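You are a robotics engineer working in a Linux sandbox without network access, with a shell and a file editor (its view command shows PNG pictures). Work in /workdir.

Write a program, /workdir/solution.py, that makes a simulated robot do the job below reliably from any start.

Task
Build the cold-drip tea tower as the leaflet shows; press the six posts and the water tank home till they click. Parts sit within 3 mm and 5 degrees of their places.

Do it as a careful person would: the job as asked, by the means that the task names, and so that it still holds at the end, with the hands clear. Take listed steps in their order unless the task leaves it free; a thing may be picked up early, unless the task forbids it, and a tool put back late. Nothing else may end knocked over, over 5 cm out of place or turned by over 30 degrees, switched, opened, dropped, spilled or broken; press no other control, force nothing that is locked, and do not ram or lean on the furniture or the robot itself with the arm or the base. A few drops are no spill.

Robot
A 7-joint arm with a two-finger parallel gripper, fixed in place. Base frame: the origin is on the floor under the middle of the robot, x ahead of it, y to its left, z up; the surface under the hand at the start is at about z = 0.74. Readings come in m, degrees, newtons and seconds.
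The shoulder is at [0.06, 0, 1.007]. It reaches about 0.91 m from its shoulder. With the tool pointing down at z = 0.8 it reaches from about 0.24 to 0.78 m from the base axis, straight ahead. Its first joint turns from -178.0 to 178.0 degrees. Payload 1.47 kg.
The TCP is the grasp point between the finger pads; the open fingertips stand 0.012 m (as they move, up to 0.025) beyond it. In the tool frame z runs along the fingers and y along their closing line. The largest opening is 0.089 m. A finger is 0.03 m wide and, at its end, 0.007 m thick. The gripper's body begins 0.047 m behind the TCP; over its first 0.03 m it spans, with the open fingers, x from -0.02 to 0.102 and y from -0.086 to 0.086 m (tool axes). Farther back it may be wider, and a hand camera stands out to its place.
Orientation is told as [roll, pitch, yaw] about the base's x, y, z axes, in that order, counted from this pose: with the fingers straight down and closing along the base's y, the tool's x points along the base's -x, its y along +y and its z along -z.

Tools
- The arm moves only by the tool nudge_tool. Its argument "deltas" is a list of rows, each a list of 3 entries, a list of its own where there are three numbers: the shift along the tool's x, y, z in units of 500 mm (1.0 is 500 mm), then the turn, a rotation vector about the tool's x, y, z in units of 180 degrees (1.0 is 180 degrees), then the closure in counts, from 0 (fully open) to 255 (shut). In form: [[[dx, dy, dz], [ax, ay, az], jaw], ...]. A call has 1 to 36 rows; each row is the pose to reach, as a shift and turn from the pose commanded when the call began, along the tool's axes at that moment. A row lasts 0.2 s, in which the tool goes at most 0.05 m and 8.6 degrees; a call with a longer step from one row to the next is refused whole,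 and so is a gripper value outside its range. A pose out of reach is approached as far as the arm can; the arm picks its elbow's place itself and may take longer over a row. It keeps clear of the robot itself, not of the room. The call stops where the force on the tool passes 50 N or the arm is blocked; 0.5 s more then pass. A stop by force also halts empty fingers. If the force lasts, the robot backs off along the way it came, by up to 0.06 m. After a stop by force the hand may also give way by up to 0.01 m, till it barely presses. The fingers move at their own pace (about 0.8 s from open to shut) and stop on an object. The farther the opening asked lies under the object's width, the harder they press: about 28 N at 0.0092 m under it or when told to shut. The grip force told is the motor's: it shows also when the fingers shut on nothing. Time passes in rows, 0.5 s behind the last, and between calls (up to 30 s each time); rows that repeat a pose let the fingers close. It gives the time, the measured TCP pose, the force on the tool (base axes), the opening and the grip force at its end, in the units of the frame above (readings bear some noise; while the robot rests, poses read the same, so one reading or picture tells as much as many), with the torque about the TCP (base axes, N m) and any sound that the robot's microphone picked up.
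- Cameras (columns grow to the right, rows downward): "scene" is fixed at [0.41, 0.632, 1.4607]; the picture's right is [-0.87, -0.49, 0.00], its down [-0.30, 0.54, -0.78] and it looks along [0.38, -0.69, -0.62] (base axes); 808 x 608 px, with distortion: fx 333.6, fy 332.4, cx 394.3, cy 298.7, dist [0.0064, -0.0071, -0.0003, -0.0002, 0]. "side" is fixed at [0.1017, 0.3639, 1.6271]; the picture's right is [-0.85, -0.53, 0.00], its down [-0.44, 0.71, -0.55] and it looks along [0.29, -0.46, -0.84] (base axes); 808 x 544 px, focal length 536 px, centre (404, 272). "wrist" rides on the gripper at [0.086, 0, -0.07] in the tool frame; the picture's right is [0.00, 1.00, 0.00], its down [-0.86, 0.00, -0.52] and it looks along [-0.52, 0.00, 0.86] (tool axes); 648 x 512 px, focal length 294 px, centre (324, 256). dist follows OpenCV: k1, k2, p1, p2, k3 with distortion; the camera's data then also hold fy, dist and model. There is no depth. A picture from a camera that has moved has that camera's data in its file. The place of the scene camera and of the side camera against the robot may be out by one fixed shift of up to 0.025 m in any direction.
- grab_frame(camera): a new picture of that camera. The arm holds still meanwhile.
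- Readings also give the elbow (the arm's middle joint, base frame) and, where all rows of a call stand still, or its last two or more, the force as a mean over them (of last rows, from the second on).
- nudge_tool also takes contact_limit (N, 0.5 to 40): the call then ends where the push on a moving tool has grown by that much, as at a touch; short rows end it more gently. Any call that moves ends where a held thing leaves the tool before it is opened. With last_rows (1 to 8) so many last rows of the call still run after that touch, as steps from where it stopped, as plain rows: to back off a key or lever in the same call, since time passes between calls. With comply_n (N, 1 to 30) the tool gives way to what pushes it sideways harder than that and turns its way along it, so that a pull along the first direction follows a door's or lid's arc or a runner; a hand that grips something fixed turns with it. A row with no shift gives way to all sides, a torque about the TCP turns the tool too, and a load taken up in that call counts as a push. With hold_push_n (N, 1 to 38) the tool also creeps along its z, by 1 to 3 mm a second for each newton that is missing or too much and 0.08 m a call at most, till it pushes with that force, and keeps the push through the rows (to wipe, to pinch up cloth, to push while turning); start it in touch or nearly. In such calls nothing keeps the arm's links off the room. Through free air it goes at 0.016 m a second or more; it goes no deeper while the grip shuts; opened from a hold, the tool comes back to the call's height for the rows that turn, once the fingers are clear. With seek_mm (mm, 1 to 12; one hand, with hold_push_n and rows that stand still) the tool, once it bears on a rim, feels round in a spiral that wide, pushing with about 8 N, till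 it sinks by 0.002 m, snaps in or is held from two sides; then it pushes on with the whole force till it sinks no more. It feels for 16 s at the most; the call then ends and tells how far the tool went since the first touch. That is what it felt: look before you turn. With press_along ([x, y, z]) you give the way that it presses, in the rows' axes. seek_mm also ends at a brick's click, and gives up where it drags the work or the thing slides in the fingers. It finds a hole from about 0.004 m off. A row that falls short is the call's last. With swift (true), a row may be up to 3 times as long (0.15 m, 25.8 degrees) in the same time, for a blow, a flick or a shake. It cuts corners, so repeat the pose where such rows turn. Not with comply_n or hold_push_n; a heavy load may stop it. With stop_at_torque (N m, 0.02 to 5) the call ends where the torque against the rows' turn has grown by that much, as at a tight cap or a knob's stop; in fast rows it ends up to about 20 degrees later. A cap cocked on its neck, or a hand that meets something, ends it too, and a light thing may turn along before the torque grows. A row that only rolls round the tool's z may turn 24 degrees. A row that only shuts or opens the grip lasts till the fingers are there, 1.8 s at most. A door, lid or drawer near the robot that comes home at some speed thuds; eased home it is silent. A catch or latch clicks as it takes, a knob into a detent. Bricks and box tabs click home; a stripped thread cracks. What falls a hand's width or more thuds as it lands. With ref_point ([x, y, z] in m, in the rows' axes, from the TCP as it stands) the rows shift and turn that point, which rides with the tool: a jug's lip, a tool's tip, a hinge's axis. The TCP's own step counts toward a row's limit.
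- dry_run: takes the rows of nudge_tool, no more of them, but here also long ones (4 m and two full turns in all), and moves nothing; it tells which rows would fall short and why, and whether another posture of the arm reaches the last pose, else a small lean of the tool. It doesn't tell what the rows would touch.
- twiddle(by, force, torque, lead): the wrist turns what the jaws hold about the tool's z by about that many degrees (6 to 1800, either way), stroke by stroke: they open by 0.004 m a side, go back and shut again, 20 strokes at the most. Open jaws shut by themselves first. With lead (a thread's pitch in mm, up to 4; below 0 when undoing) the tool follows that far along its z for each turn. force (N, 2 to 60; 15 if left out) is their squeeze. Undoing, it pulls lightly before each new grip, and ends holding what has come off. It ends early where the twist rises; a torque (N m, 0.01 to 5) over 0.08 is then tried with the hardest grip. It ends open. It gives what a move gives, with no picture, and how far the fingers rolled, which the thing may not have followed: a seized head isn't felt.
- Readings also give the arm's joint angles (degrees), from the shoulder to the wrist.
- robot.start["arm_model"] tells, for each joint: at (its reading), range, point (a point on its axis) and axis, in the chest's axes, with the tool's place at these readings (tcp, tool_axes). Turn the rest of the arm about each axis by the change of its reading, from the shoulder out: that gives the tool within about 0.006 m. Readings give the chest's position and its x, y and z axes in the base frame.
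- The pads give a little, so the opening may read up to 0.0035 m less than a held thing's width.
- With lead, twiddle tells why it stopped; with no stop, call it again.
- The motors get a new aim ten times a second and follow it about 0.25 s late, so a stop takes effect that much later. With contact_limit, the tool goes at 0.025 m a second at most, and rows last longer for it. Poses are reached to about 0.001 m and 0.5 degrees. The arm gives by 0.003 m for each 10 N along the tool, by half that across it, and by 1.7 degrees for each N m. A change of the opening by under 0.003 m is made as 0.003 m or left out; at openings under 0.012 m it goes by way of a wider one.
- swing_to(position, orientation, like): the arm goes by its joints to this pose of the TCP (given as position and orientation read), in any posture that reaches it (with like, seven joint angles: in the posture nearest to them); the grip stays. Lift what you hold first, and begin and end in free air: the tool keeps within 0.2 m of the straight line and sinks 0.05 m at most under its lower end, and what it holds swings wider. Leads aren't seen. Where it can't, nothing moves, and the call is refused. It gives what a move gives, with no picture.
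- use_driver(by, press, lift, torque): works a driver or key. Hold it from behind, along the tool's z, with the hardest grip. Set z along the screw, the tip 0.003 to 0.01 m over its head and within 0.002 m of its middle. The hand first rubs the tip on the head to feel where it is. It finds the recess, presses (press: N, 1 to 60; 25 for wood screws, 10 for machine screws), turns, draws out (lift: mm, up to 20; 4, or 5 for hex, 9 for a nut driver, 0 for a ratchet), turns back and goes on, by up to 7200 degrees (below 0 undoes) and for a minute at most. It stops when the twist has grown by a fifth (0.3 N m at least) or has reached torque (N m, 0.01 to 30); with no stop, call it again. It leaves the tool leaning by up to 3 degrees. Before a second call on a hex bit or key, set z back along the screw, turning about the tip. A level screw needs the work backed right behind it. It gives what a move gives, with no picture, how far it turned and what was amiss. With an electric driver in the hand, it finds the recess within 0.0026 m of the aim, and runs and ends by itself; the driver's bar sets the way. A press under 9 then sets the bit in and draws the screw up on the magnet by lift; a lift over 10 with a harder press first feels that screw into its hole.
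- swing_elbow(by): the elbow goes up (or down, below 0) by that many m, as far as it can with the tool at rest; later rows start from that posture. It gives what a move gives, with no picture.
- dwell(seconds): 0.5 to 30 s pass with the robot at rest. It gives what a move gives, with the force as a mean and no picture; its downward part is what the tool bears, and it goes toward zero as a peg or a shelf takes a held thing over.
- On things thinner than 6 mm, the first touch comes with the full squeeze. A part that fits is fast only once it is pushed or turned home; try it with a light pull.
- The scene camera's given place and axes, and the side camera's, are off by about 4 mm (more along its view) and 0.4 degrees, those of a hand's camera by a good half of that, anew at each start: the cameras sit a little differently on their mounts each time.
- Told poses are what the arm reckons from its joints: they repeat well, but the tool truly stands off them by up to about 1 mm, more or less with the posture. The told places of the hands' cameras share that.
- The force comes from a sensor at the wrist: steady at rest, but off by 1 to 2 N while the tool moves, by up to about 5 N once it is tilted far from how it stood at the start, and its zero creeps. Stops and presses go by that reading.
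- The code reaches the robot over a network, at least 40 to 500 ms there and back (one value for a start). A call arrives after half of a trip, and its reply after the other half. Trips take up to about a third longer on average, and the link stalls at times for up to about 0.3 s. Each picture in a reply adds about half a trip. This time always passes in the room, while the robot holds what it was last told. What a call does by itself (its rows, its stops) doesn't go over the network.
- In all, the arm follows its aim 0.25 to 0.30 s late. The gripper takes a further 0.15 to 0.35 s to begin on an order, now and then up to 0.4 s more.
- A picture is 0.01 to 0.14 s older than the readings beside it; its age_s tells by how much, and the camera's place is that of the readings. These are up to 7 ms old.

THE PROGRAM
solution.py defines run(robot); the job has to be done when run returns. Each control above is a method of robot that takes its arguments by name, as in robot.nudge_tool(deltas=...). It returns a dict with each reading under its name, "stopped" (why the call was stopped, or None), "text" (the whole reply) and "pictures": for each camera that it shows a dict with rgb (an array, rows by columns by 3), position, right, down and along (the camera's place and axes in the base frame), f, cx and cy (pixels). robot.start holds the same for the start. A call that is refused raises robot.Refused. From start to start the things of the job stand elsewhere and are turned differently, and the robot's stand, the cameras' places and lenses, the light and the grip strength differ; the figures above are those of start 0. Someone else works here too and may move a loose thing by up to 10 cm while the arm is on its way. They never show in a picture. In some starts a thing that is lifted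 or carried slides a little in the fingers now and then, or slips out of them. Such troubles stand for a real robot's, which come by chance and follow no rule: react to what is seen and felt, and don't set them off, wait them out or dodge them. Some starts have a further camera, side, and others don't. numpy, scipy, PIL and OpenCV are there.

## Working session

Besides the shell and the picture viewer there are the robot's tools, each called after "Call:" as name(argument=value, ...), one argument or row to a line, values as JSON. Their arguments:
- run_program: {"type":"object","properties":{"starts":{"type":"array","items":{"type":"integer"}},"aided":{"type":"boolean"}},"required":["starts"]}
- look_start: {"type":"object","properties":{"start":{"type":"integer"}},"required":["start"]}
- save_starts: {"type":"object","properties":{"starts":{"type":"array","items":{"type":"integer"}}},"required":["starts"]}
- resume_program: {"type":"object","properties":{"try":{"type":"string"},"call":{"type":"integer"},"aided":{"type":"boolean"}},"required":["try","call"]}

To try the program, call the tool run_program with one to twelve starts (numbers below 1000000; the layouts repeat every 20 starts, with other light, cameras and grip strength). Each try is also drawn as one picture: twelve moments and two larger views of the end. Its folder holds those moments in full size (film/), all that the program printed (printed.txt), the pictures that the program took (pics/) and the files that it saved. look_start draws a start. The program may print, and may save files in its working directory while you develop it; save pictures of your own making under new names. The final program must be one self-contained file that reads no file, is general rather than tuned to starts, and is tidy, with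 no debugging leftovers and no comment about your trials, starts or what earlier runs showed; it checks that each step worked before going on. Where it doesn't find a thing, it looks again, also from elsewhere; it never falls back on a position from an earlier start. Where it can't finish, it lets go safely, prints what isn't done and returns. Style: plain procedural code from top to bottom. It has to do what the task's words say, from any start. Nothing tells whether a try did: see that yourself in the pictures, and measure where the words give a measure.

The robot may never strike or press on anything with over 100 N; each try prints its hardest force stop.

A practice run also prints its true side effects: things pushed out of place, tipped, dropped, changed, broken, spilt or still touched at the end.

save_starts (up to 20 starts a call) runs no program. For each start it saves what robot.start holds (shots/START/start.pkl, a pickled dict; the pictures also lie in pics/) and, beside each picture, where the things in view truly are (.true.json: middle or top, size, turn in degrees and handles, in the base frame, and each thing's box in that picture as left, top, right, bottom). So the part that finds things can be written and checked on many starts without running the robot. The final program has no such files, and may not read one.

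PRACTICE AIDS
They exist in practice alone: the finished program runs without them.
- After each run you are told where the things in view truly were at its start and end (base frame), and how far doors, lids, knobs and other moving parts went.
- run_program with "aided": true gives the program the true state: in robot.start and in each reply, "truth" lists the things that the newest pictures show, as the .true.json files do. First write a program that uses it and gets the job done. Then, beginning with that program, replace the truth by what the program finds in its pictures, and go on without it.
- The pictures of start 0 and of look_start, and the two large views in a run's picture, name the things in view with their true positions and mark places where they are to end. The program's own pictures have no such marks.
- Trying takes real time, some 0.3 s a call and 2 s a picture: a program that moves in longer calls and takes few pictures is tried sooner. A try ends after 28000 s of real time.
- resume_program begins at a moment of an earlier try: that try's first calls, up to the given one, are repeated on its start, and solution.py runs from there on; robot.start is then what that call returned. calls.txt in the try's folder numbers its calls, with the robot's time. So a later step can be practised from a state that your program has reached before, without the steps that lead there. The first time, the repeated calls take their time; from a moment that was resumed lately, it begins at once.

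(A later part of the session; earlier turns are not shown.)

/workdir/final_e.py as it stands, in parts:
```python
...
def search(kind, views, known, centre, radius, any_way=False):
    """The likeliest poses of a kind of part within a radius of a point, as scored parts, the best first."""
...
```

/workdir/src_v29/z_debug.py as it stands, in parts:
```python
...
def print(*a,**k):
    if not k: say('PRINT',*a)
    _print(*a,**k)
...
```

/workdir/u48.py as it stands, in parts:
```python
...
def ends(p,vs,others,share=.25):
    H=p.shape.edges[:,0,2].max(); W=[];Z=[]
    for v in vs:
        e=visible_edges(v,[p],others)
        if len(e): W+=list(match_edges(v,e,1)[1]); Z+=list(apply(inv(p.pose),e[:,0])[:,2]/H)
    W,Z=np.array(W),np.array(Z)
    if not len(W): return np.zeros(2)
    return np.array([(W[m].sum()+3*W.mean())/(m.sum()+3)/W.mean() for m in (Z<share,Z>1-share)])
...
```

Call:
run_program(
  starts=[3008,3017,3019,3025,3014,3010],
)

```text
start 3008: the program ran to its end; ended at 1633 s after 981 calls; force stops 0; side effects: none; picture: runs/040_start3008/film.png
truly, at the start (base frame, m): tower foot middle [0.515, 0.422, 0.751], turned -144.0 degrees; small carafe middle [0.038, 0.463, 0.779], turned -5.0 degrees; large oak shelf middle [0.26, 0.649, 0.747], turned 113.0 degrees; amber brewing glass middle [0.788, 0.055, 0.775], turned -134.0 degrees; steel infuser middle [0.46, 0.089, 0.763], turned -94.0 degrees; drip dish middle [0.711, 0.083, 0.748], turned -30.0 degrees; small oak shelf middle [0.565, 0.179, 0.747], turned 90.0 degrees; drip nozzle middle [0.741, 0.318, 0.761], turned 145.0 degrees; tank lid middle [0.32, 0.327, 0.753], turned 42.0 degrees; thick post middle [0.152, 0.57, 0.808], turned -44.0 degrees; thick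 post middle [0.189, 0.534, 0.808], turned -44.0 degrees; thick post middle [0.226, 0.498, 0.808], turned -44.0 degrees; thin post middle [0.113, 0.53, 0.8], turned -44.0 degrees; thin post middle [0.15, 0.494, 0.8], turned -44.0 degrees; thin post middle [0.187, 0.458, 0.8], turned -44.0 degrees; water tank middle [0.55, 0.113, 0.769], turned -136.0 degrees
truly, at the end (base frame, m): tower foot middle [0.516, 0.422, 0.751], turned -144.0 degrees; small carafe middle [0.515, 0.422, 0.794], turned -31.0 degrees; large oak shelf middle [0.498, 0.421, 0.868], turned 96.0 degrees; amber brewing glass middle [0.516, 0.422, 0.888], turned -132.0 degrees; steel infuser middle [0.515, 0.423, 0.911], turned -43.0 degrees; drip dish middle [0.515, 0.423, 0.936], turned 3.0 degrees; small oak shelf middle [0.521, 0.434, 0.965], turned -23.0 degrees; drip nozzle middle [0.512, 0.428, 0.972], turned -144.0 degrees; tank lid middle [0.517, 0.423, 1.058], turned 123.0 degrees; thick post middle [0.556, 0.367, 0.812], turned -10.0 degrees; thick post middle [0.448, 0.414, 0.812], turned -83.0 degrees; thick post middle [0.543, 0.484, 0.812], turned -99.0 degrees; thin post middle [0.47, 0.418, 0.917], turned 8.0 degrees; thin post middle [0.543, 0.386, 0.917], turned 91.0 degrees; thin post middle [0.534, 0.465, 0.917], turned 82.0 degrees; water tank middle [0.516, 0.423, 1.016], turned -79.0 degrees
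Trying again: the thick post slipped out of the fingers.
Trying again: the thin post slipped out of the fingers.
Trying again: the small shelf slipped out of the fingers.
The tower is built.

start 3017: the program ran to its end; ended at 1807 s after 1072 calls; force stops 0; side effects: none; picture: runs/040_start3017/film.png
truly, at the start (base frame, m): tower foot middle [0.461, 0.28, 0.751], turned 134.0 degrees; small carafe middle [0.29, 0.667, 0.779], turned -176.0 degrees; large oak shelf middle [0.437, 0.601, 0.747], turned 32.0 degrees; amber brewing glass middle [0.612, 0.545, 0.775], turned -158.0 degrees; steel infuser middle [0.746, 0.064, 0.763], turned -13.0 degrees; drip dish middle [0.65, 0.029, 0.748], turned -91.0 degrees; small oak shelf middle [0.647, 0.223, 0.747], turned -49.0 degrees; drip nozzle middle [0.537, 0.44, 0.761], turned 100.0 degrees; tank lid middle [0.542, 0.101, 0.753], turned 72.0 degrees; thick post middle [0.299, 0.521, 0.808], turned -44.0 degrees; thick post middle [0.337, 0.485, 0.808], turned -44.0 degrees; thick post middle [0.374, 0.449, 0.808], turned -44.0 degrees; thin post middle [0.26, 0.48, 0.8], turned -44.0 degrees; thin post middle [0.298, 0.445, 0.8], turned -44.0 degrees; thin post middle [0.336, 0.409, 0.8], turned -44.0 degrees; water tank middle [0.714, 0.152, 0.77], turned 39.0 degrees
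truly, at the end (base frame, m): tower foot middle [0.461, 0.281, 0.751], turned 134.0 degrees; small carafe middle [0.461, 0.281, 0.794], turned 109.0 degrees; large oak shelf middle [0.457, 0.298, 0.868], turned 14.0 degrees; amber brewing glass middle [0.461, 0.281, 0.888], turned 168.0 degrees; steel infuser middle [0.461, 0.281, 0.911], turned 47.0 degrees; drip dish middle [0.461, 0.281, 0.936], turned -64.0 degrees; small oak shelf middle [0.458, 0.292, 0.965], turned 14.0 degrees; drip nozzle middle [0.464, 0.284, 0.972], turned 135.0 degrees; tank lid middle [0.461, 0.28, 1.058], turned 131.0 degrees; thick post middle [0.445, 0.347, 0.812], turned -75.0 degrees; thick post middle [0.526, 0.262, 0.812], turned -91.0 degrees; thick post middle [0.412, 0.233, 0.812], turned -135.0 degrees; thin post middle [0.428, 0.249, 0.917], turned 53.0 degrees; thin post middle [0.505, 0.268, 0.917], turned -120.0 degrees; thin post middle [0.45, 0.325, 0.917], turned -60.0 degrees; water tank middle [0.46, 0.28, 1.016], turned 159.0 degrees
Trying again: the large shelf slipped out of the fingers.
The tower is built.

start 3019: the program ran to its end; ended at 1574 s after 932 calls; force stops 0; side effects: none; picture: runs/040_start3019/film.png
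truly, at the start (base frame, m): tower foot middle [0.465, 0.421, 0.751], turned -49.0 degrees; small carafe middle [0.285, 0.275, 0.779], turned -150.0 degrees; large oak shelf middle [0.355, 0.684, 0.747], turned 34.0 degrees; amber brewing glass middle [0.607, 0.338, 0.775], turned -66.0 degrees; steel infuser middle [0.632, -0.102, 0.763], turned -171.0 degrees; drip dish middle [0.544, 0.125, 0.748], turned 136.0 degrees; small oak shelf middle [0.402, 0.184, 0.747], turned -118.0 degrees; drip nozzle middle [0.545, 0.25, 0.761], turned -57.0 degrees; tank lid middle [0.48, 0.024, 0.753], turned -168.0 degrees; thick post middle [0.144, 0.496, 0.808], turned -59.0 degrees; thick post middle [0.171, 0.452, 0.808], turned -59.0 degrees; thick post middle [0.198, 0.408, 0.808], turned -59.0 degrees; thin post middle [0.096, 0.467, 0.8], turned -59.0 degrees; thin post middle [0.123, 0.423, 0.8], turned -59.0 degrees; thin post middle [0.15, 0.378, 0.8], turned -59.0 degrees; water tank middle [0.592, -0.005, 0.769], turned -136.0 degrees
truly, at the end (base frame, m): tower foot middle [0.466, 0.421, 0.751], turned -49.0 degrees; small carafe middle [0.466, 0.422, 0.794], turned -130.0 degrees; large oak shelf middle [0.45, 0.427, 0.868], turned 71.0 degrees; amber brewing glass middle [0.467, 0.422, 0.888], turned -39.0 degrees; steel infuser middle [0.467, 0.422, 0.911], turned -100.0 degrees; drip dish middle [0.466, 0.422, 0.936], turned -168.0 degrees; small oak shelf middle [0.468, 0.41, 0.965], turned -169.0 degrees; drip nozzle middle [0.462, 0.418, 0.972], turned -49.0 degrees; tank lid middle [0.466, 0.422, 1.058], turned -81.0 degrees; thick post middle [0.401, 0.443, 0.812], turned -47.0 degrees; thick post middle [0.479, 0.354, 0.812], turned -151.0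 degrees; thick post middle [0.517, 0.466, 0.812], turned -39.0 degrees; thin post middle [0.475, 0.376, 0.917], turned 133.0 degrees; thin post middle [0.422, 0.436, 0.917], turned -16.0 degrees; thin post middle [0.501, 0.452, 0.917], turned 57.0 degrees; water tank middle [0.466, 0.422, 1.016], turned 158.0 degrees
Trying again: the nozzle does not sit in its place.
The tower is built.

start 3025: the program ran to its end; ended at 1366 s after 883 calls; force stops 0; side effects: none; picture: runs/040_start3025/film.png
truly, at the start (base frame, m): tower foot middle [0.5, 0.046, 0.751], turned 131.0 degrees; small carafe middle [0.343, 0.461, 0.779], turned -177.0 degrees; large oak shelf middle [0.565, 0.266, 0.747], turned -5.0 degrees; amber brewing glass middle [0.671, -0.129, 0.767], turned 126.0 degrees; steel infuser middle [0.345, -0.393, 0.763], turned -70.0 degrees; drip dish middle [0.446, -0.393, 0.748], turned 10.0 degrees; small oak shelf middle [0.436, -0.205, 0.747], turned -82.0 degrees; drip nozzle middle [0.675, -0.254, 0.761], turned 54.0 degrees; tank lid middle [0.303, -0.144, 0.753], turned -80.0 degrees; thick post middle [0.425, 0.343, 0.808], turned -84.0 degrees; thick post middle [0.43, 0.291, 0.808], turned -84.0 degrees; thick post middle [0.435, 0.24, 0.808], turned -84.0 degrees; thin post middle [0.369, 0.337, 0.8], turned -84.0 degrees; thin post middle [0.374, 0.286, 0.8], turned -84.0 degrees; thin post middle [0.38, 0.234, 0.8], turned -84.0 degrees; water tank middle [0.348, -0.254, 0.769], turned 133.0 degrees
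truly, at the end (base frame, m): tower foot middle [0.5, 0.046, 0.751], turned 131.0 degrees; small carafe middle [0.5, 0.047, 0.794], turned 134.0 degrees; large oak shelf middle [0.496, 0.064, 0.868], turned 11.0 degrees; amber brewing glass middle [0.499, 0.047, 0.888], turned -115.0 degrees; steel infuser middle [0.5, 0.047, 0.911], turned 1.0 degrees; drip dish middle [0.5, 0.047, 0.936], turned 50.0 degrees; small oak shelf middle [0.51, 0.043, 0.965], turned -109.0 degrees; drip nozzle middle [0.502, 0.05, 0.972], turned 130.0 degrees; tank lid middle [0.498, 0.046, 1.058], turned -84.0 degrees; thick post middle [0.564, 0.024, 0.812], turned -134.0 degrees; thick post middle [0.448, 0.002, 0.812], turned -148.0 degrees; thick post middle [0.487, 0.113, 0.812], turned -103.0 degrees; thin post middle [0.543, 0.031, 0.917], turned -164.0 degrees; thin post middle [0.464, 0.017, 0.917], turned 47.0 degrees; thin post middle [0.491, 0.092, 0.917], turned -58.0 degrees; water tank middle [0.498, 0.046, 1.016], turned 115.0 degrees
The tower is built.

start 3014: the program ran to its end; ended at 1676 s after 886 calls; force stops 0; side effects: none; picture: runs/040_start3014/film.png
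truly, at the start (base frame, m): tower foot middle [0.484, 0.273, 0.751], turned -36.0 degrees; small carafe middle [0.308, 0.196, 0.779], turned 124.0 degrees; large oak shelf middle [0.386, 0.573, 0.747], turned -64.0 degrees; amber brewing glass middle [0.65, 0.106, 0.775], turned -21.0 degrees; steel infuser middle [0.73, 0.035, 0.763], turned -45.0 degrees; drip dish middle [0.566, -0.05, 0.748], turned -46.0 degrees; small oak shelf middle [0.74, -0.124, 0.747], turned -169.0 degrees; drip nozzle middle [0.658, 0.342, 0.761], turned 44.0 degrees; tank lid middle [0.469, 0.058, 0.753], turned 28.0 degrees; thick post middle [0.175, 0.414, 0.808], turned -25.0 degrees; thick post middle [0.222, 0.392, 0.808], turned -25.0 degrees; thick post middle [0.27, 0.37, 0.808], turned -25.0 degrees; thin post middle [0.152, 0.363, 0.8], turned -25.0 degrees; thin post middle [0.199, 0.341, 0.8], turned -25.0 degrees; thin post middle [0.246, 0.319, 0.8], turned -25.0 degrees; water tank middle [0.566, -0.048, 0.783], turned 150.0 degrees
truly, at the end (base frame, m): tower foot middle [0.484, 0.273, 0.751], turned -36.0 degrees; small carafe middle [0.484, 0.274, 0.794], turned 147.0 degrees; large oak shelf middle [0.495, 0.288, 0.868], turned -37.0 degrees; amber brewing glass middle [0.485, 0.274, 0.888], turned 3.0 degrees; steel infuser middle [0.485, 0.274, 0.911], turned -52.0 degrees; drip dish middle [0.485, 0.274, 0.936], turned -4.0 degrees; small oak shelf middle [0.49, 0.263, 0.965], turned -156.0 degrees; drip nozzle middle [0.49, 0.273, 0.972], turned 83.0 degrees; tank lid middle [0.484, 0.273, 1.058], turned 82.0 degrees; thick post middle [0.417, 0.281, 0.812], turned -31.0 degrees; thick post middle [0.511, 0.211, 0.812], turned -137.0 degrees; thick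 post middle [0.525, 0.328, 0.812], turned -76.0 degrees; thin post middle [0.503, 0.232, 0.917], turned -166.0 degrees; thin post middle [0.438, 0.279, 0.917], turned 163.0 degrees; thin post middle [0.512, 0.311, 0.917], turned 43.0 degrees; water tank middle [0.485, 0.274, 1.016], turned 166.0 degrees
The tower is built.

start 3010: the program ran to its end; ended at 1758 s after 1116 calls; force stops 0; side effects: none; picture: runs/040_start3010/film.png
truly, at the start (base frame, m): tower foot middle [0.403, 0.441, 0.751], turned 68.0 degrees; small carafe middle [0.174, 0.38, 0.779], turned -25.0 degrees; large oak shelf middle [0.247, 0.638, 0.747], turned -58.0 degrees; amber brewing glass middle [0.74, 0.342, 0.765], turned -55.0 degrees; steel infuser middle [0.577, 0.014, 0.763], turned -53.0 degrees; drip dish middle [0.378, 0.155, 0.748], turned -67.0 degrees; small oak shelf middle [0.517, 0.189, 0.747], turned -40.0 degrees; drip nozzle middle [0.823, 0.363, 0.753], turned 109.0 degrees; tank lid middle [0.246, 0.28, 0.753], turned -174.0 degrees; thick post middle [0.098, 0.558, 0.808], turned -51.0 degrees; thick post middle [0.13, 0.517, 0.808], turned -51.0 degrees; thick post middle [0.163, 0.477, 0.808], turned -51.0 degrees; thin post middle [0.054, 0.523, 0.8], turned -51.0 degrees; thin post middle [0.087, 0.483, 0.8], turned -51.0 degrees; thin post middle [0.119, 0.442, 0.8], turned -51.0 degrees; water tank middle [0.524, 0.194, 0.784], turned -4.0 degrees
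truly, at the end (base frame, m): tower foot middle [0.403, 0.44, 0.751], turned 68.0 degrees; small carafe middle [0.403, 0.44, 0.794], turned -17.0 degrees; large oak shelf middle [0.417, 0.451, 0.868], turned -52.0 degrees; amber brewing glass middle [0.403, 0.44, 0.888], turned 155.0 degrees; steel infuser middle [0.403, 0.44, 0.911], turned 0.0 degrees; drip dish middle [0.403, 0.441, 0.936], turned 0.0 degrees; small oak shelf middle [0.392, 0.444, 0.965], turned 68.0 degrees; drip nozzle middle [0.402, 0.445, 0.972], turned -174.0 degrees; tank lid middle [0.403, 0.44, 1.058], turned -136.0 degrees; thick post middle [0.456, 0.482, 0.812], turned -74.0 degrees; thick post middle [0.412, 0.373, 0.812], turned -134.0 degrees; thick post middle [0.34, 0.466, 0.812], turned -43.0 degrees; thin post middle [0.409, 0.394, 0.917], turned 151.0 degrees; thin post middle [0.36, 0.457, 0.917], turned -13.0 degrees; thin post middle [0.439, 0.468, 0.917], turned -133.0 degrees; water tank middle [0.403, 0.439, 1.016], turned -48.0 degrees
Trying again: the large shelf slipped out of the fingers.
Trying again: the nozzle slipped out of the fingers.
Trying again: the tank slipped out of the fingers.
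The tower is built.
```

Call:
run_program(
  starts=[3004,3009,3011,3012,3013,3018],
)

```text
start 3004: the program ran to its end; ended at 1460 s after 944 calls; force stops 0; side effects: none; picture: runs/041_start3004/film.png
truly, at the start (base frame, m): tower foot middle [0.477, 0.331, 0.751], turned -51.0 degrees; small carafe middle [0.287, 0.297, 0.779], turned 111.0 degrees; large oak shelf middle [0.33, 0.508, 0.747], turned 133.0 degrees; amber brewing glass middle [0.698, 0.27, 0.775], turned 85.0 degrees; steel infuser middle [0.833, 0.051, 0.763], turned -70.0 degrees; drip dish middle [0.406, 0.059, 0.748], turned -109.0 degrees; small oak shelf middle [0.533, -0.026, 0.747], turned 125.0 degrees; drip nozzle middle [0.737, 0.141, 0.753], turned 146.0 degrees; tank lid middle [0.382, 0.19, 0.753], turned 79.0 degrees; thick post middle [0.198, 0.473, 0.808], turned -63.0 degrees; thick post middle [0.221, 0.427, 0.808], turned -63.0 degrees; thick post middle [0.245, 0.381, 0.808], turned -63.0 degrees; thin post middle [0.148, 0.448, 0.8], turned -63.0 degrees; thin post middle [0.172, 0.401, 0.8], turned -63.0 degrees; thin post middle [0.195, 0.355, 0.8], turned -63.0 degrees; water tank middle [0.568, 0.08, 0.768], turned 26.0 degrees
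truly, at the end (base frame, m): tower foot middle [0.477, 0.331, 0.751], turned -51.0 degrees; small carafe middle [0.477, 0.331, 0.794], turned 76.0 degrees; large oak shelf middle [0.461, 0.337, 0.868], turned 70.0 degrees; amber brewing glass middle [0.477, 0.331, 0.888], turned 81.0 degrees; steel infuser middle [0.477, 0.331, 0.911], turned -75.0 degrees; drip dish middle [0.476, 0.331, 0.936], turned -57.0 degrees; small oak shelf middle [0.48, 0.319, 0.965], turned -170.0 degrees; drip nozzle middle [0.483, 0.327, 0.972], turned 70.0 degrees; tank lid middle [0.477, 0.33, 1.058], turned 118.0 degrees; thick post middle [0.488, 0.264, 0.812], turned -158.0 degrees; thick post middle [0.413, 0.355, 0.812], turned -53.0 degrees; thick post middle [0.53, 0.374, 0.812], turned -69.0 degrees; thin post middle [0.513, 0.36, 0.917], turned -144.0 degrees; thin post middle [0.434, 0.347, 0.917], turned -24.0 degrees; thin post middle [0.485, 0.285, 0.917], turned 140.0 degrees; water tank middle [0.478, 0.329, 1.016], turned 27.0 degrees
Trying again: the fingers did not close on the dish.
The tower is built.

start 3009: the program ran to its end; ended at 1558 s after 953 calls; force stops 0; side effects: none; picture: runs/041_start3009/film.png
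truly, at the start (base frame, m): tower foot middle [0.554, -0.142, 0.751], turned -24.0 degrees; small carafe middle [0.335, -0.008, 0.779], turned -44.0 degrees; large oak shelf middle [0.591, 0.223, 0.747], turned 14.0 degrees; amber brewing glass middle [0.43, -0.582, 0.775], turned 59.0 degrees; steel infuser middle [0.665, -0.601, 0.763], turned -179.0 degrees; drip dish middle [0.41, -0.447, 0.748], turned -34.0 degrees; small oak shelf middle [0.332, -0.269, 0.747], turned -75.0 degrees; drip nozzle middle [0.491, -0.433, 0.761], turned 167.0 degrees; tank lid middle [0.393, -0.093, 0.753], turned 176.0 degrees; thick post middle [0.363, 0.214, 0.808], turned -70.0 degrees; thick post middle [0.381, 0.165, 0.808], turned -70.0 degrees; thick post middle [0.399, 0.116, 0.808], turned -70.0 degrees; thin post middle [0.31, 0.195, 0.8], turned -70.0 degrees; thin post middle [0.328, 0.146, 0.8], turned -70.0 degrees; thin post middle [0.346, 0.097, 0.8], turned -70.0 degrees; water tank middle [0.391, -0.445, 0.786], turned -133.0 degrees
truly, at the end (base frame, m): tower foot middle [0.554, -0.142, 0.751], turned -24.0 degrees; small carafe middle [0.554, -0.143, 0.794], turned -80.0 degrees; large oak shelf middle [0.562, -0.126, 0.868], turned -24.0 degrees; amber brewing glass middle [0.554, -0.143, 0.888], turned 79.0 degrees; steel infuser middle [0.555, -0.143, 0.911], turned -84.0 degrees; drip dish middle [0.555, -0.143, 0.936], turned -27.0 degrees; small oak shelf middle [0.56, -0.132, 0.965], turned -24.0 degrees; drip nozzle middle [0.56, -0.142, 0.972], turned 94.0 degrees; tank lid middle [0.554, -0.143, 1.058], turned 168.0 degrees; thick post middle [0.594, -0.197, 0.812], turned -154.0 degrees; thick post middle [0.486, -0.149, 0.812], turned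 -169.0 degrees; thick post middle [0.582, -0.08, 0.812], turned -109.0 degrees; thin post middle [0.509, -0.147, 0.917], turned 25.0 degrees; thin post middle [0.581, -0.18, 0.917], turned -154.0 degrees; thin post middle [0.573, -0.1, 0.917], turned 41.0 degrees; water tank middle [0.554, -0.142, 1.016], turned 89.0 degrees
Trying again: the carafe is no longer where it was.
The tower is built.

start 3011: the program ran to its end; ended at 1306 s after 882 calls; force stops 0; side effects: none; picture: runs/041_start3011/film.png
truly, at the start (base frame, m): tower foot middle [0.522, 0.003, 0.751], turned -173.0 degrees; small carafe middle [0.248, -0.132, 0.779], turned 39.0 degrees; large oak shelf middle [0.535, 0.283, 0.747], turned 124.0 degrees; amber brewing glass middle [0.296, -0.004, 0.775], turned 53.0 degrees; steel infuser middle [0.408, -0.408, 0.763], turned 82.0 degrees; drip dish middle [0.262, -0.444, 0.748], turned -100.0 degrees; small oak shelf middle [0.406, -0.262, 0.747], turned 87.0 degrees; drip nozzle middle [0.349, -0.161, 0.761], turned -120.0 degrees; tank lid middle [0.364, 0.094, 0.753], turned 42.0 degrees; thick post middle [0.302, 0.296, 0.808], turned -72.0 degrees; thick post middle [0.318, 0.247, 0.808], turned -72.0 degrees; thick post middle [0.333, 0.197, 0.808], turned -72.0 degrees; thin post middle [0.249, 0.279, 0.8], turned -72.0 degrees; thin post middle [0.264, 0.23, 0.8], turned -72.0 degrees; thin post middle [0.28, 0.18, 0.8], turned -72.0 degrees; water tank middle [0.614, -0.341, 0.769], turned -172.0 degrees
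truly, at the end (base frame, m): tower foot middle [0.522, 0.003, 0.751], turned -173.0 degrees; small carafe middle [0.523, 0.003, 0.794], turned 16.0 degrees; large oak shelf middle [0.507, 0.01, 0.868], turned 67.0 degrees; amber brewing glass middle [0.523, 0.004, 0.888], turned 14.0 degrees; steel infuser middle [0.523, 0.003, 0.911], turned 104.0 degrees; drip dish middle [0.523, 0.003, 0.936], turned -64.0 degrees; small oak shelf middle [0.525, -0.009, 0.965], turned -173.0 degrees; drip nozzle middle [0.519, 0.0, 0.972], turned -53.0 degrees; tank lid middle [0.524, 0.003, 1.058], turned -12.0 degrees; thick post middle [0.577, 0.044, 0.812], turned -80.0 degrees; thick post middle [0.46, 0.03, 0.812], turned 160.0 degrees; thick post middle [0.53, -0.064, 0.812], turned -171.0 degrees; thin post middle [0.481, 0.022, 0.917], turned -20.0 degrees; thin post middle [0.529, -0.042, 0.917], turned 158.0 degrees; thin post middle [0.56, 0.031, 0.917], turned -127.0 degrees; water tank middle [0.524, 0.004, 1.016], turned 74.0 degrees
The tower is built.

start 3012: the program ran to its end; ended at 1730 s after 922 calls; force stops 0; side effects: none; picture: runs/041_start3012/film.png
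truly, at the start (base frame, m): tower foot middle [0.523, -0.069, 0.751], turned -164.0 degrees; small carafe middle [0.348, -0.091, 0.779], turned 162.0 degrees; large oak shelf middle [0.524, 0.204, 0.747], turned 60.0 degrees; amber brewing glass middle [0.713, -0.53, 0.775], turned -176.0 degrees; steel infuser middle [0.715, -0.402, 0.763], turned 156.0 degrees; drip dish middle [0.312, -0.441, 0.748], turned -126.0 degrees; small oak shelf middle [0.469, -0.301, 0.747], turned 86.0 degrees; drip nozzle middle [0.481, -0.583, 0.761], turned -139.0 degrees; tank lid middle [0.345, -0.224, 0.753], turned 12.0 degrees; thick post middle [0.346, 0.22, 0.808], turned -80.0 degrees; thick post middle [0.355, 0.169, 0.808], turned -80.0 degrees; thick post middle [0.364, 0.118, 0.808], turned -80.0 degrees; thin post middle [0.291, 0.21, 0.8], turned -80.0 degrees; thin post middle [0.3, 0.159, 0.8], turned -80.0 degrees; thin post middle [0.309, 0.108, 0.8], turned -80.0 degrees; water tank middle [0.345, -0.311, 0.769], turned 94.0 degrees
truly, at the end (base frame, m): tower foot middle [0.523, -0.069, 0.751], turned -164.0 degrees; small carafe middle [0.523, -0.069, 0.794], turned -152.0 degrees; large oak shelf middle [0.506, -0.065, 0.868], turned 76.0 degrees; amber brewing glass middle [0.522, -0.07, 0.888], turned 139.0 degrees; steel infuser middle [0.523, -0.07, 0.911], turned -117.0 degrees; drip dish middle [0.523, -0.07, 0.936], turned -66.0 degrees; small oak shelf middle [0.511, -0.067, 0.965], turned 76.0 degrees; drip nozzle middle [0.518, -0.075, 0.972], turned -43.0 degrees; tank lid middle [0.523, -0.069, 1.058], turned 73.0 degrees; thick post middle [0.457, -0.053, 0.812], turned 160.0 degrees; thick post middle [0.541, -0.135, 0.812], turned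 -170.0 degrees; thick post middle [0.57, -0.021, 0.812], turned -139.0 degrees; thin post middle [0.478, -0.058, 0.917], turned -139.0 degrees; thin post middle [0.535, -0.114, 0.917], turned -39.0 degrees; thin post middle [0.555, -0.037, 0.917], turned -103.0 degrees; water tank middle [0.522, -0.071, 1.016], turned -130.0 degrees
Trying again: the thin post slipped out of the fingers.
The tower is built.

start 3013: the program ran to its end; ended at 1403 s after 909 calls; force stops 0; side effects: none; picture: runs/041_start3013/film.png
truly, at the start (base frame, m): tower foot middle [0.473, 0.449, 0.751], turned 141.0 degrees; small carafe middle [0.223, 0.395, 0.779], turned 20.0 degrees; large oak shelf middle [0.254, 0.591, 0.747], turned 28.0 degrees; amber brewing glass middle [0.743, 0.332, 0.775], turned 119.0 degrees; steel infuser middle [0.766, 0.065, 0.763], turned 145.0 degrees; drip dish middle [0.679, 0.134, 0.748], turned -80.0 degrees; small oak shelf middle [0.464, 0.141, 0.747], turned 138.0 degrees; drip nozzle middle [0.823, 0.368, 0.761], turned 136.0 degrees; tank lid middle [0.315, 0.268, 0.753], turned 178.0 degrees; thick post middle [0.093, 0.534, 0.808], turned -36.0 degrees; thick post middle [0.135, 0.504, 0.808], turned -36.0 degrees; thick post middle [0.177, 0.473, 0.808], turned -36.0 degrees; thin post middle [0.06, 0.489, 0.8], turned -36.0 degrees; thin post middle [0.102, 0.459, 0.8], turned -36.0 degrees; thin post middle [0.144, 0.428, 0.8], turned -36.0 degrees; water tank middle [0.616, 0.23, 0.769], turned -149.0 degrees
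truly, at the end (base frame, m): tower foot middle [0.473, 0.449, 0.751], turned 141.0 degrees; small carafe middle [0.473, 0.449, 0.794], turned 41.0 degrees; large oak shelf middle [0.466, 0.465, 0.868], turned 21.0 degrees; amber brewing glass middle [0.472, 0.449, 0.888], turned 97.0 degrees; steel infuser middle [0.472, 0.449, 0.911], turned -177.0 degrees; drip dish middle [0.472, 0.45, 0.936], turned -59.0 degrees; small oak shelf middle [0.465, 0.44, 0.965], turned 141.0 degrees; drip nozzle middle [0.475, 0.453, 0.972], turned 142.0 degrees; tank lid middle [0.471, 0.449, 1.058], turned -101.0 degrees; thick post middle [0.43, 0.396, 0.812], turned -136.0 degrees; thick post middle [0.54, 0.439, 0.812], turned -125.0 degrees; thick post middle [0.448, 0.513, 0.812], turned -61.0 degrees; thin post middle [0.518, 0.442, 0.917], turned 45.0 degrees; thin post middle [0.444, 0.413, 0.917], turned -120.0 degrees; thin post middle [0.456, 0.492, 0.917], turned 135.0 degrees; water tank middle [0.472, 0.449, 1.016], turned 143.0 degrees
Trying again: the fingers did not close on the infuser.
The tower is built.

start 3018: the program ran to its end; ended at 1752 s after 983 calls; force stops 0; side effects: none; picture: runs/041_start3018/film.png
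truly, at the start (base frame, m): tower foot middle [0.414, 0.418, 0.751], turned 59.0 degrees; small carafe middle [0.238, 0.357, 0.779], turned -104.0 degrees; large oak shelf middle [0.243, 0.634, 0.747], turned 18.0 degrees; amber brewing glass middle [0.53, 0.516, 0.775], turned -28.0 degrees; steel infuser middle [0.687, 0.127, 0.763], turned -65.0 degrees; drip dish middle [0.424, 0.144, 0.748], turned -45.0 degrees; small oak shelf middle [0.536, 0.248, 0.747], turned 59.0 degrees; drip nozzle middle [0.675, 0.404, 0.761], turned 141.0 degrees; tank lid middle [0.349, 0.237, 0.753], turned 58.0 degrees; thick post middle [0.102, 0.551, 0.808], turned -41.0 degrees; thick post middle [0.141, 0.517, 0.808], turned -41.0 degrees; thick post middle [0.18, 0.482, 0.808], turned -41.0 degrees; thin post middle [0.065, 0.509, 0.8], turned -41.0 degrees; thin post middle [0.104, 0.475, 0.8], turned -41.0 degrees; thin post middle [0.143, 0.44, 0.8], turned -41.0 degrees; water tank middle [0.59, 0.06, 0.769], turned -152.0 degrees
truly, at the end (base frame, m): tower foot middle [0.414, 0.418, 0.751], turned 59.0 degrees; small carafe middle [0.413, 0.417, 0.794], turned -90.0 degrees; large oak shelf middle [0.429, 0.426, 0.868], turned -61.0 degrees; amber brewing glass middle [0.415, 0.417, 0.888], turned -73.0 degrees; steel infuser middle [0.414, 0.417, 0.911], turned -35.0 degrees; drip dish middle [0.414, 0.418, 0.936], turned 15.0 degrees; small oak shelf middle [0.413, 0.405, 0.965], turned 179.0 degrees; drip nozzle middle [0.409, 0.414, 0.972], turned -61.0 degrees; tank lid middle [0.414, 0.417, 1.058], turned 117.0 degrees; thick post middle [0.355, 0.453, 0.812], turned -42.0 degrees; thick post middle [0.412, 0.35, 0.812], turned 3.0 degrees; thick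 post middle [0.473, 0.451, 0.812], turned -42.0 degrees; thin post middle [0.413, 0.371, 0.917], turned 141.0 degrees; thin post middle [0.374, 0.441, 0.917], turned -27.0 degrees; thin post middle [0.454, 0.44, 0.917], turned -147.0 degrees; water tank middle [0.414, 0.417, 1.016], turned 149.0 degrees
The tower is built.
```

```bash
cd /workdir; for d in runs/040_* runs/041_*; do cmp -s solution.py $d/solution.py && echo "$d same" || echo "$d DIFFERS"; sed 's/^/    /' $d/printed.txt; done; python -m pyflakes solution.py; awk 'length>120' solution.py; grep -n -i "pickle\|truth\|open(\|debug" solution.py; python - <<'E'
import cv2,glob,numpy as np
ds=sorted(glob.glob('runs/040_*')+glob.glob('runs/041_*'))
ims=[]
for d in ds:
    im=cv2.imread(d+'/film.png'); h,w=im.shape[:2]
    c=cv2.resize(im[int(h*.6):],(780,244),interpolation=cv2.INTER_AREA)
    cv2.putText(c,d[-4:],(2,16),0,.5,(0,0,255),2); ims.append(c)
cv2.imwrite('v/ends.png',np.vstack([np.hstack(ims[i:i+2]) for i in range(0,12,2)]))
E
```

```text
runs/040_start3008 same
    Trying again: the thick post slipped out of the fingers.
    Trying again: the thin post slipped out of the fingers.
    Trying again: the small shelf slipped out of the fingers.
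    The tower is built.
runs/040_start3010 same
    Trying again: the large shelf slipped out of the fingers.
    Trying again: the nozzle slipped out of the fingers.
    Trying again: the tank slipped out of the fingers.
    The tower is built.
runs/040_start3014 same
    The tower is built.
runs/040_start3017 same
    Trying again: the large shelf slipped out of the fingers.
    The tower is built.
runs/040_start3019 same
    Trying again: the nozzle does not sit in its place.
    The tower is built.
runs/040_start3025 same
    The tower is built.
runs/041_start3004 same
    Trying again: the fingers did not close on the dish.
    The tower is built.
runs/041_start3009 same
    Trying again: the carafe is no longer where it was.
    The tower is built.
runs/041_start3011 same
    The tower is built.
runs/041_start3012 same
    Trying again: the thin post slipped out of the fingers.
    The tower is built.
runs/041_start3013 same
    Trying again: the fingers did not close on the infuser.
    The tower is built.
runs/041_start3018 same
    The tower is built.
python3.13: No module named pyflakes
```

View /workdir/v/ends.png

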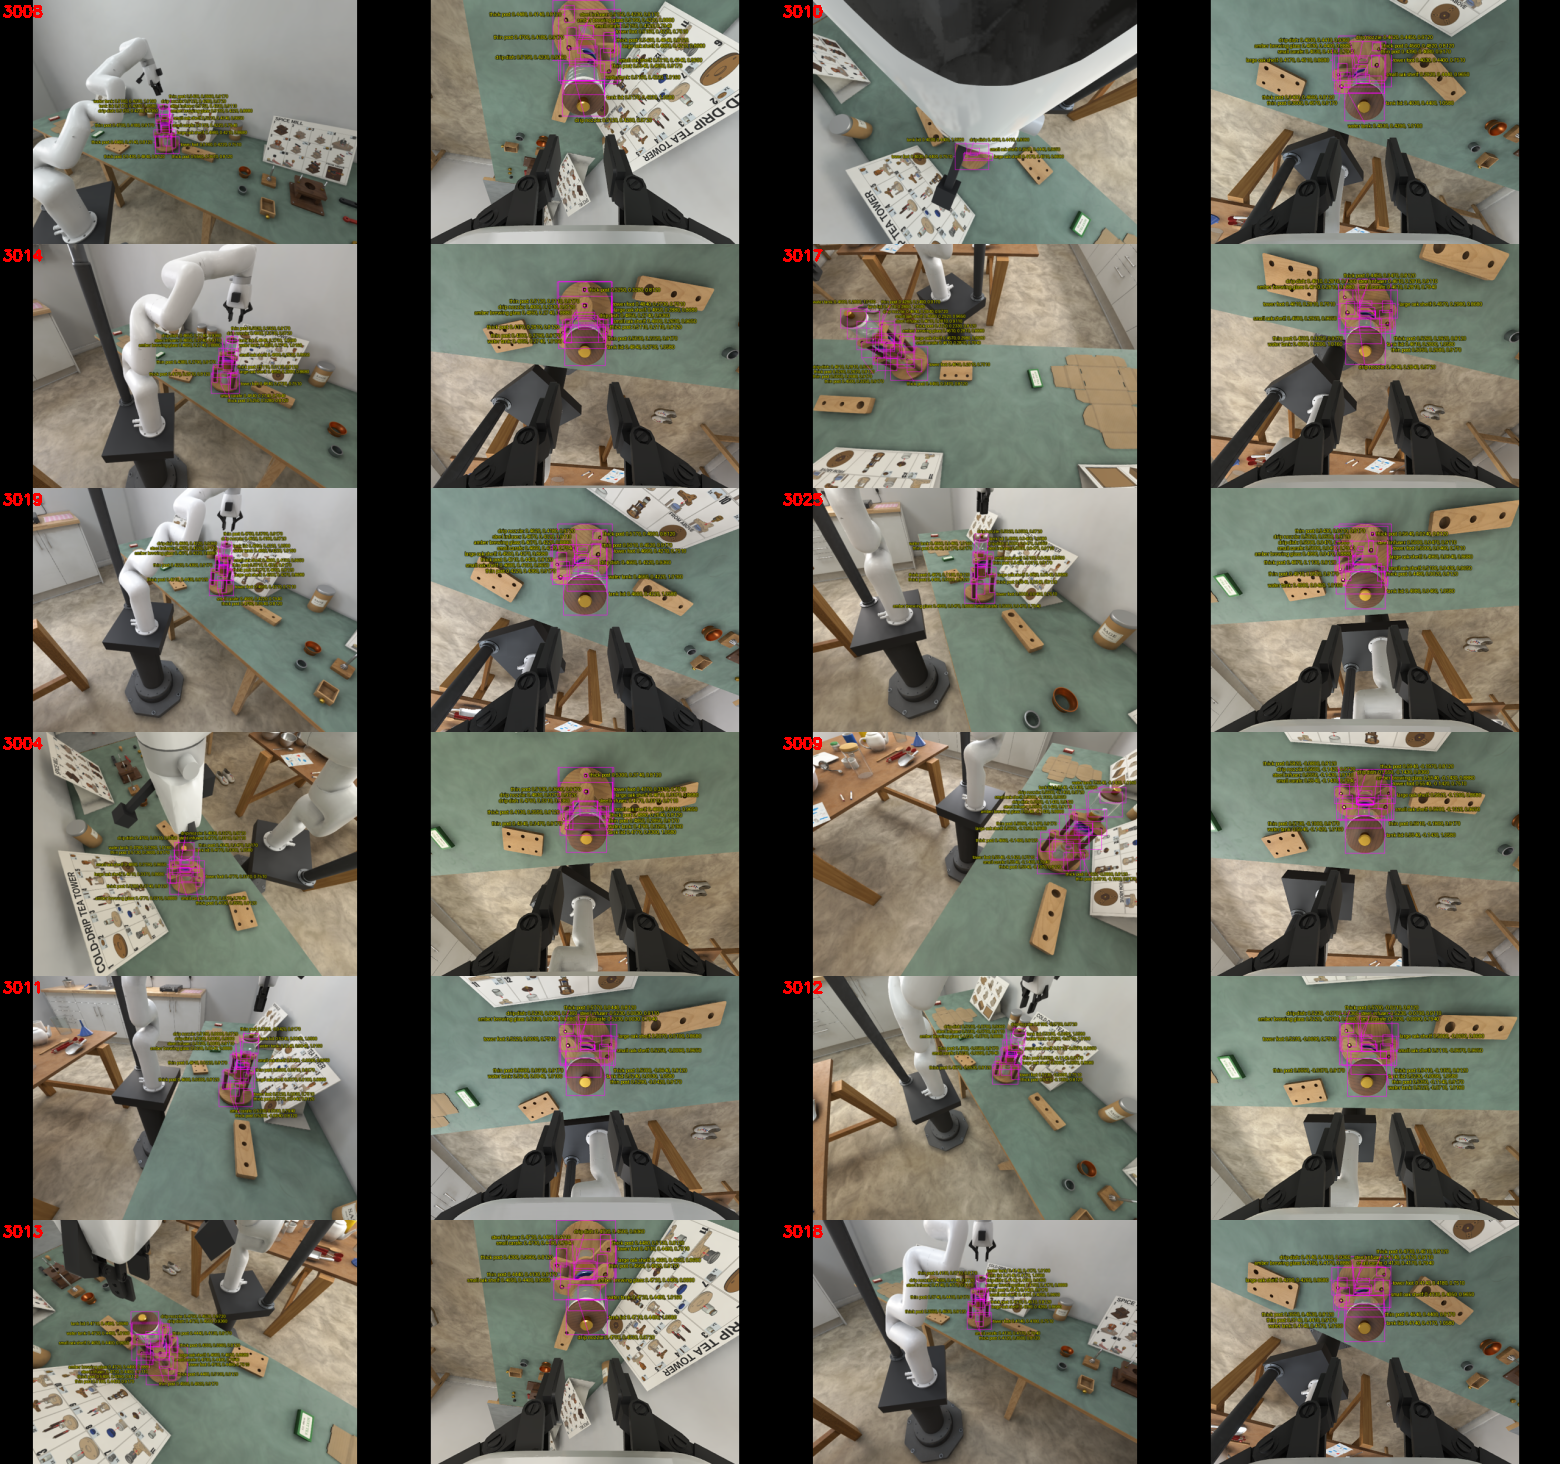

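```bash
cd /workdir; python - <<'E'
import ast,tokenize,re
src=open('solution.py').read(); t=ast.parse(src)
used={n.id for n in ast.walk(t) if isinstance(n,ast.Name) and isinstance(n.ctx,ast.Load)}
top=[]
for n in t.body:
    if isinstance(n,(ast.FunctionDef,ast.ClassDef)): top.append(n.name)
    elif isinstance(n,(ast.Import,ast.ImportFrom)): top+=[a.asname or a.name for a in n.names]
    elif isinstance(n,ast.Assign): top+=[x.id for g in n.targets for x in ast.walk(g) if isinstance(x,ast.Name)]
print('unused top-level:',[n for n in top if n not in used and n!='run'])
for f in t.body:
    if isinstance(f,ast.FunctionDef):
        L={n.id for n in ast.walk(f) if isinstance(n,ast.Name) and isinstance(n.ctx,ast.Load)}
        St={n.id for n in ast.walk(f) if isinstance(n,ast.Name) and isinstance(n.ctx,ast.Store)}|{a.arg for a in f.args.args}
        if St-L-{'_'}: print('unused in',f.name,St-L-{'_'})
print('trial remarks:',[k.string for k in tokenize.generate_tokens(open('solution.py').readline) if k.type==tokenize.COMMENT and re.search(r'trial|start \d|earlier run|TODO',k.string)])
E
cmp solution.py final_e.py && echo unchanged
```

```text
unused top-level: []
unused in likely_slides {'row'}
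trial remarks: []
unchanged
```

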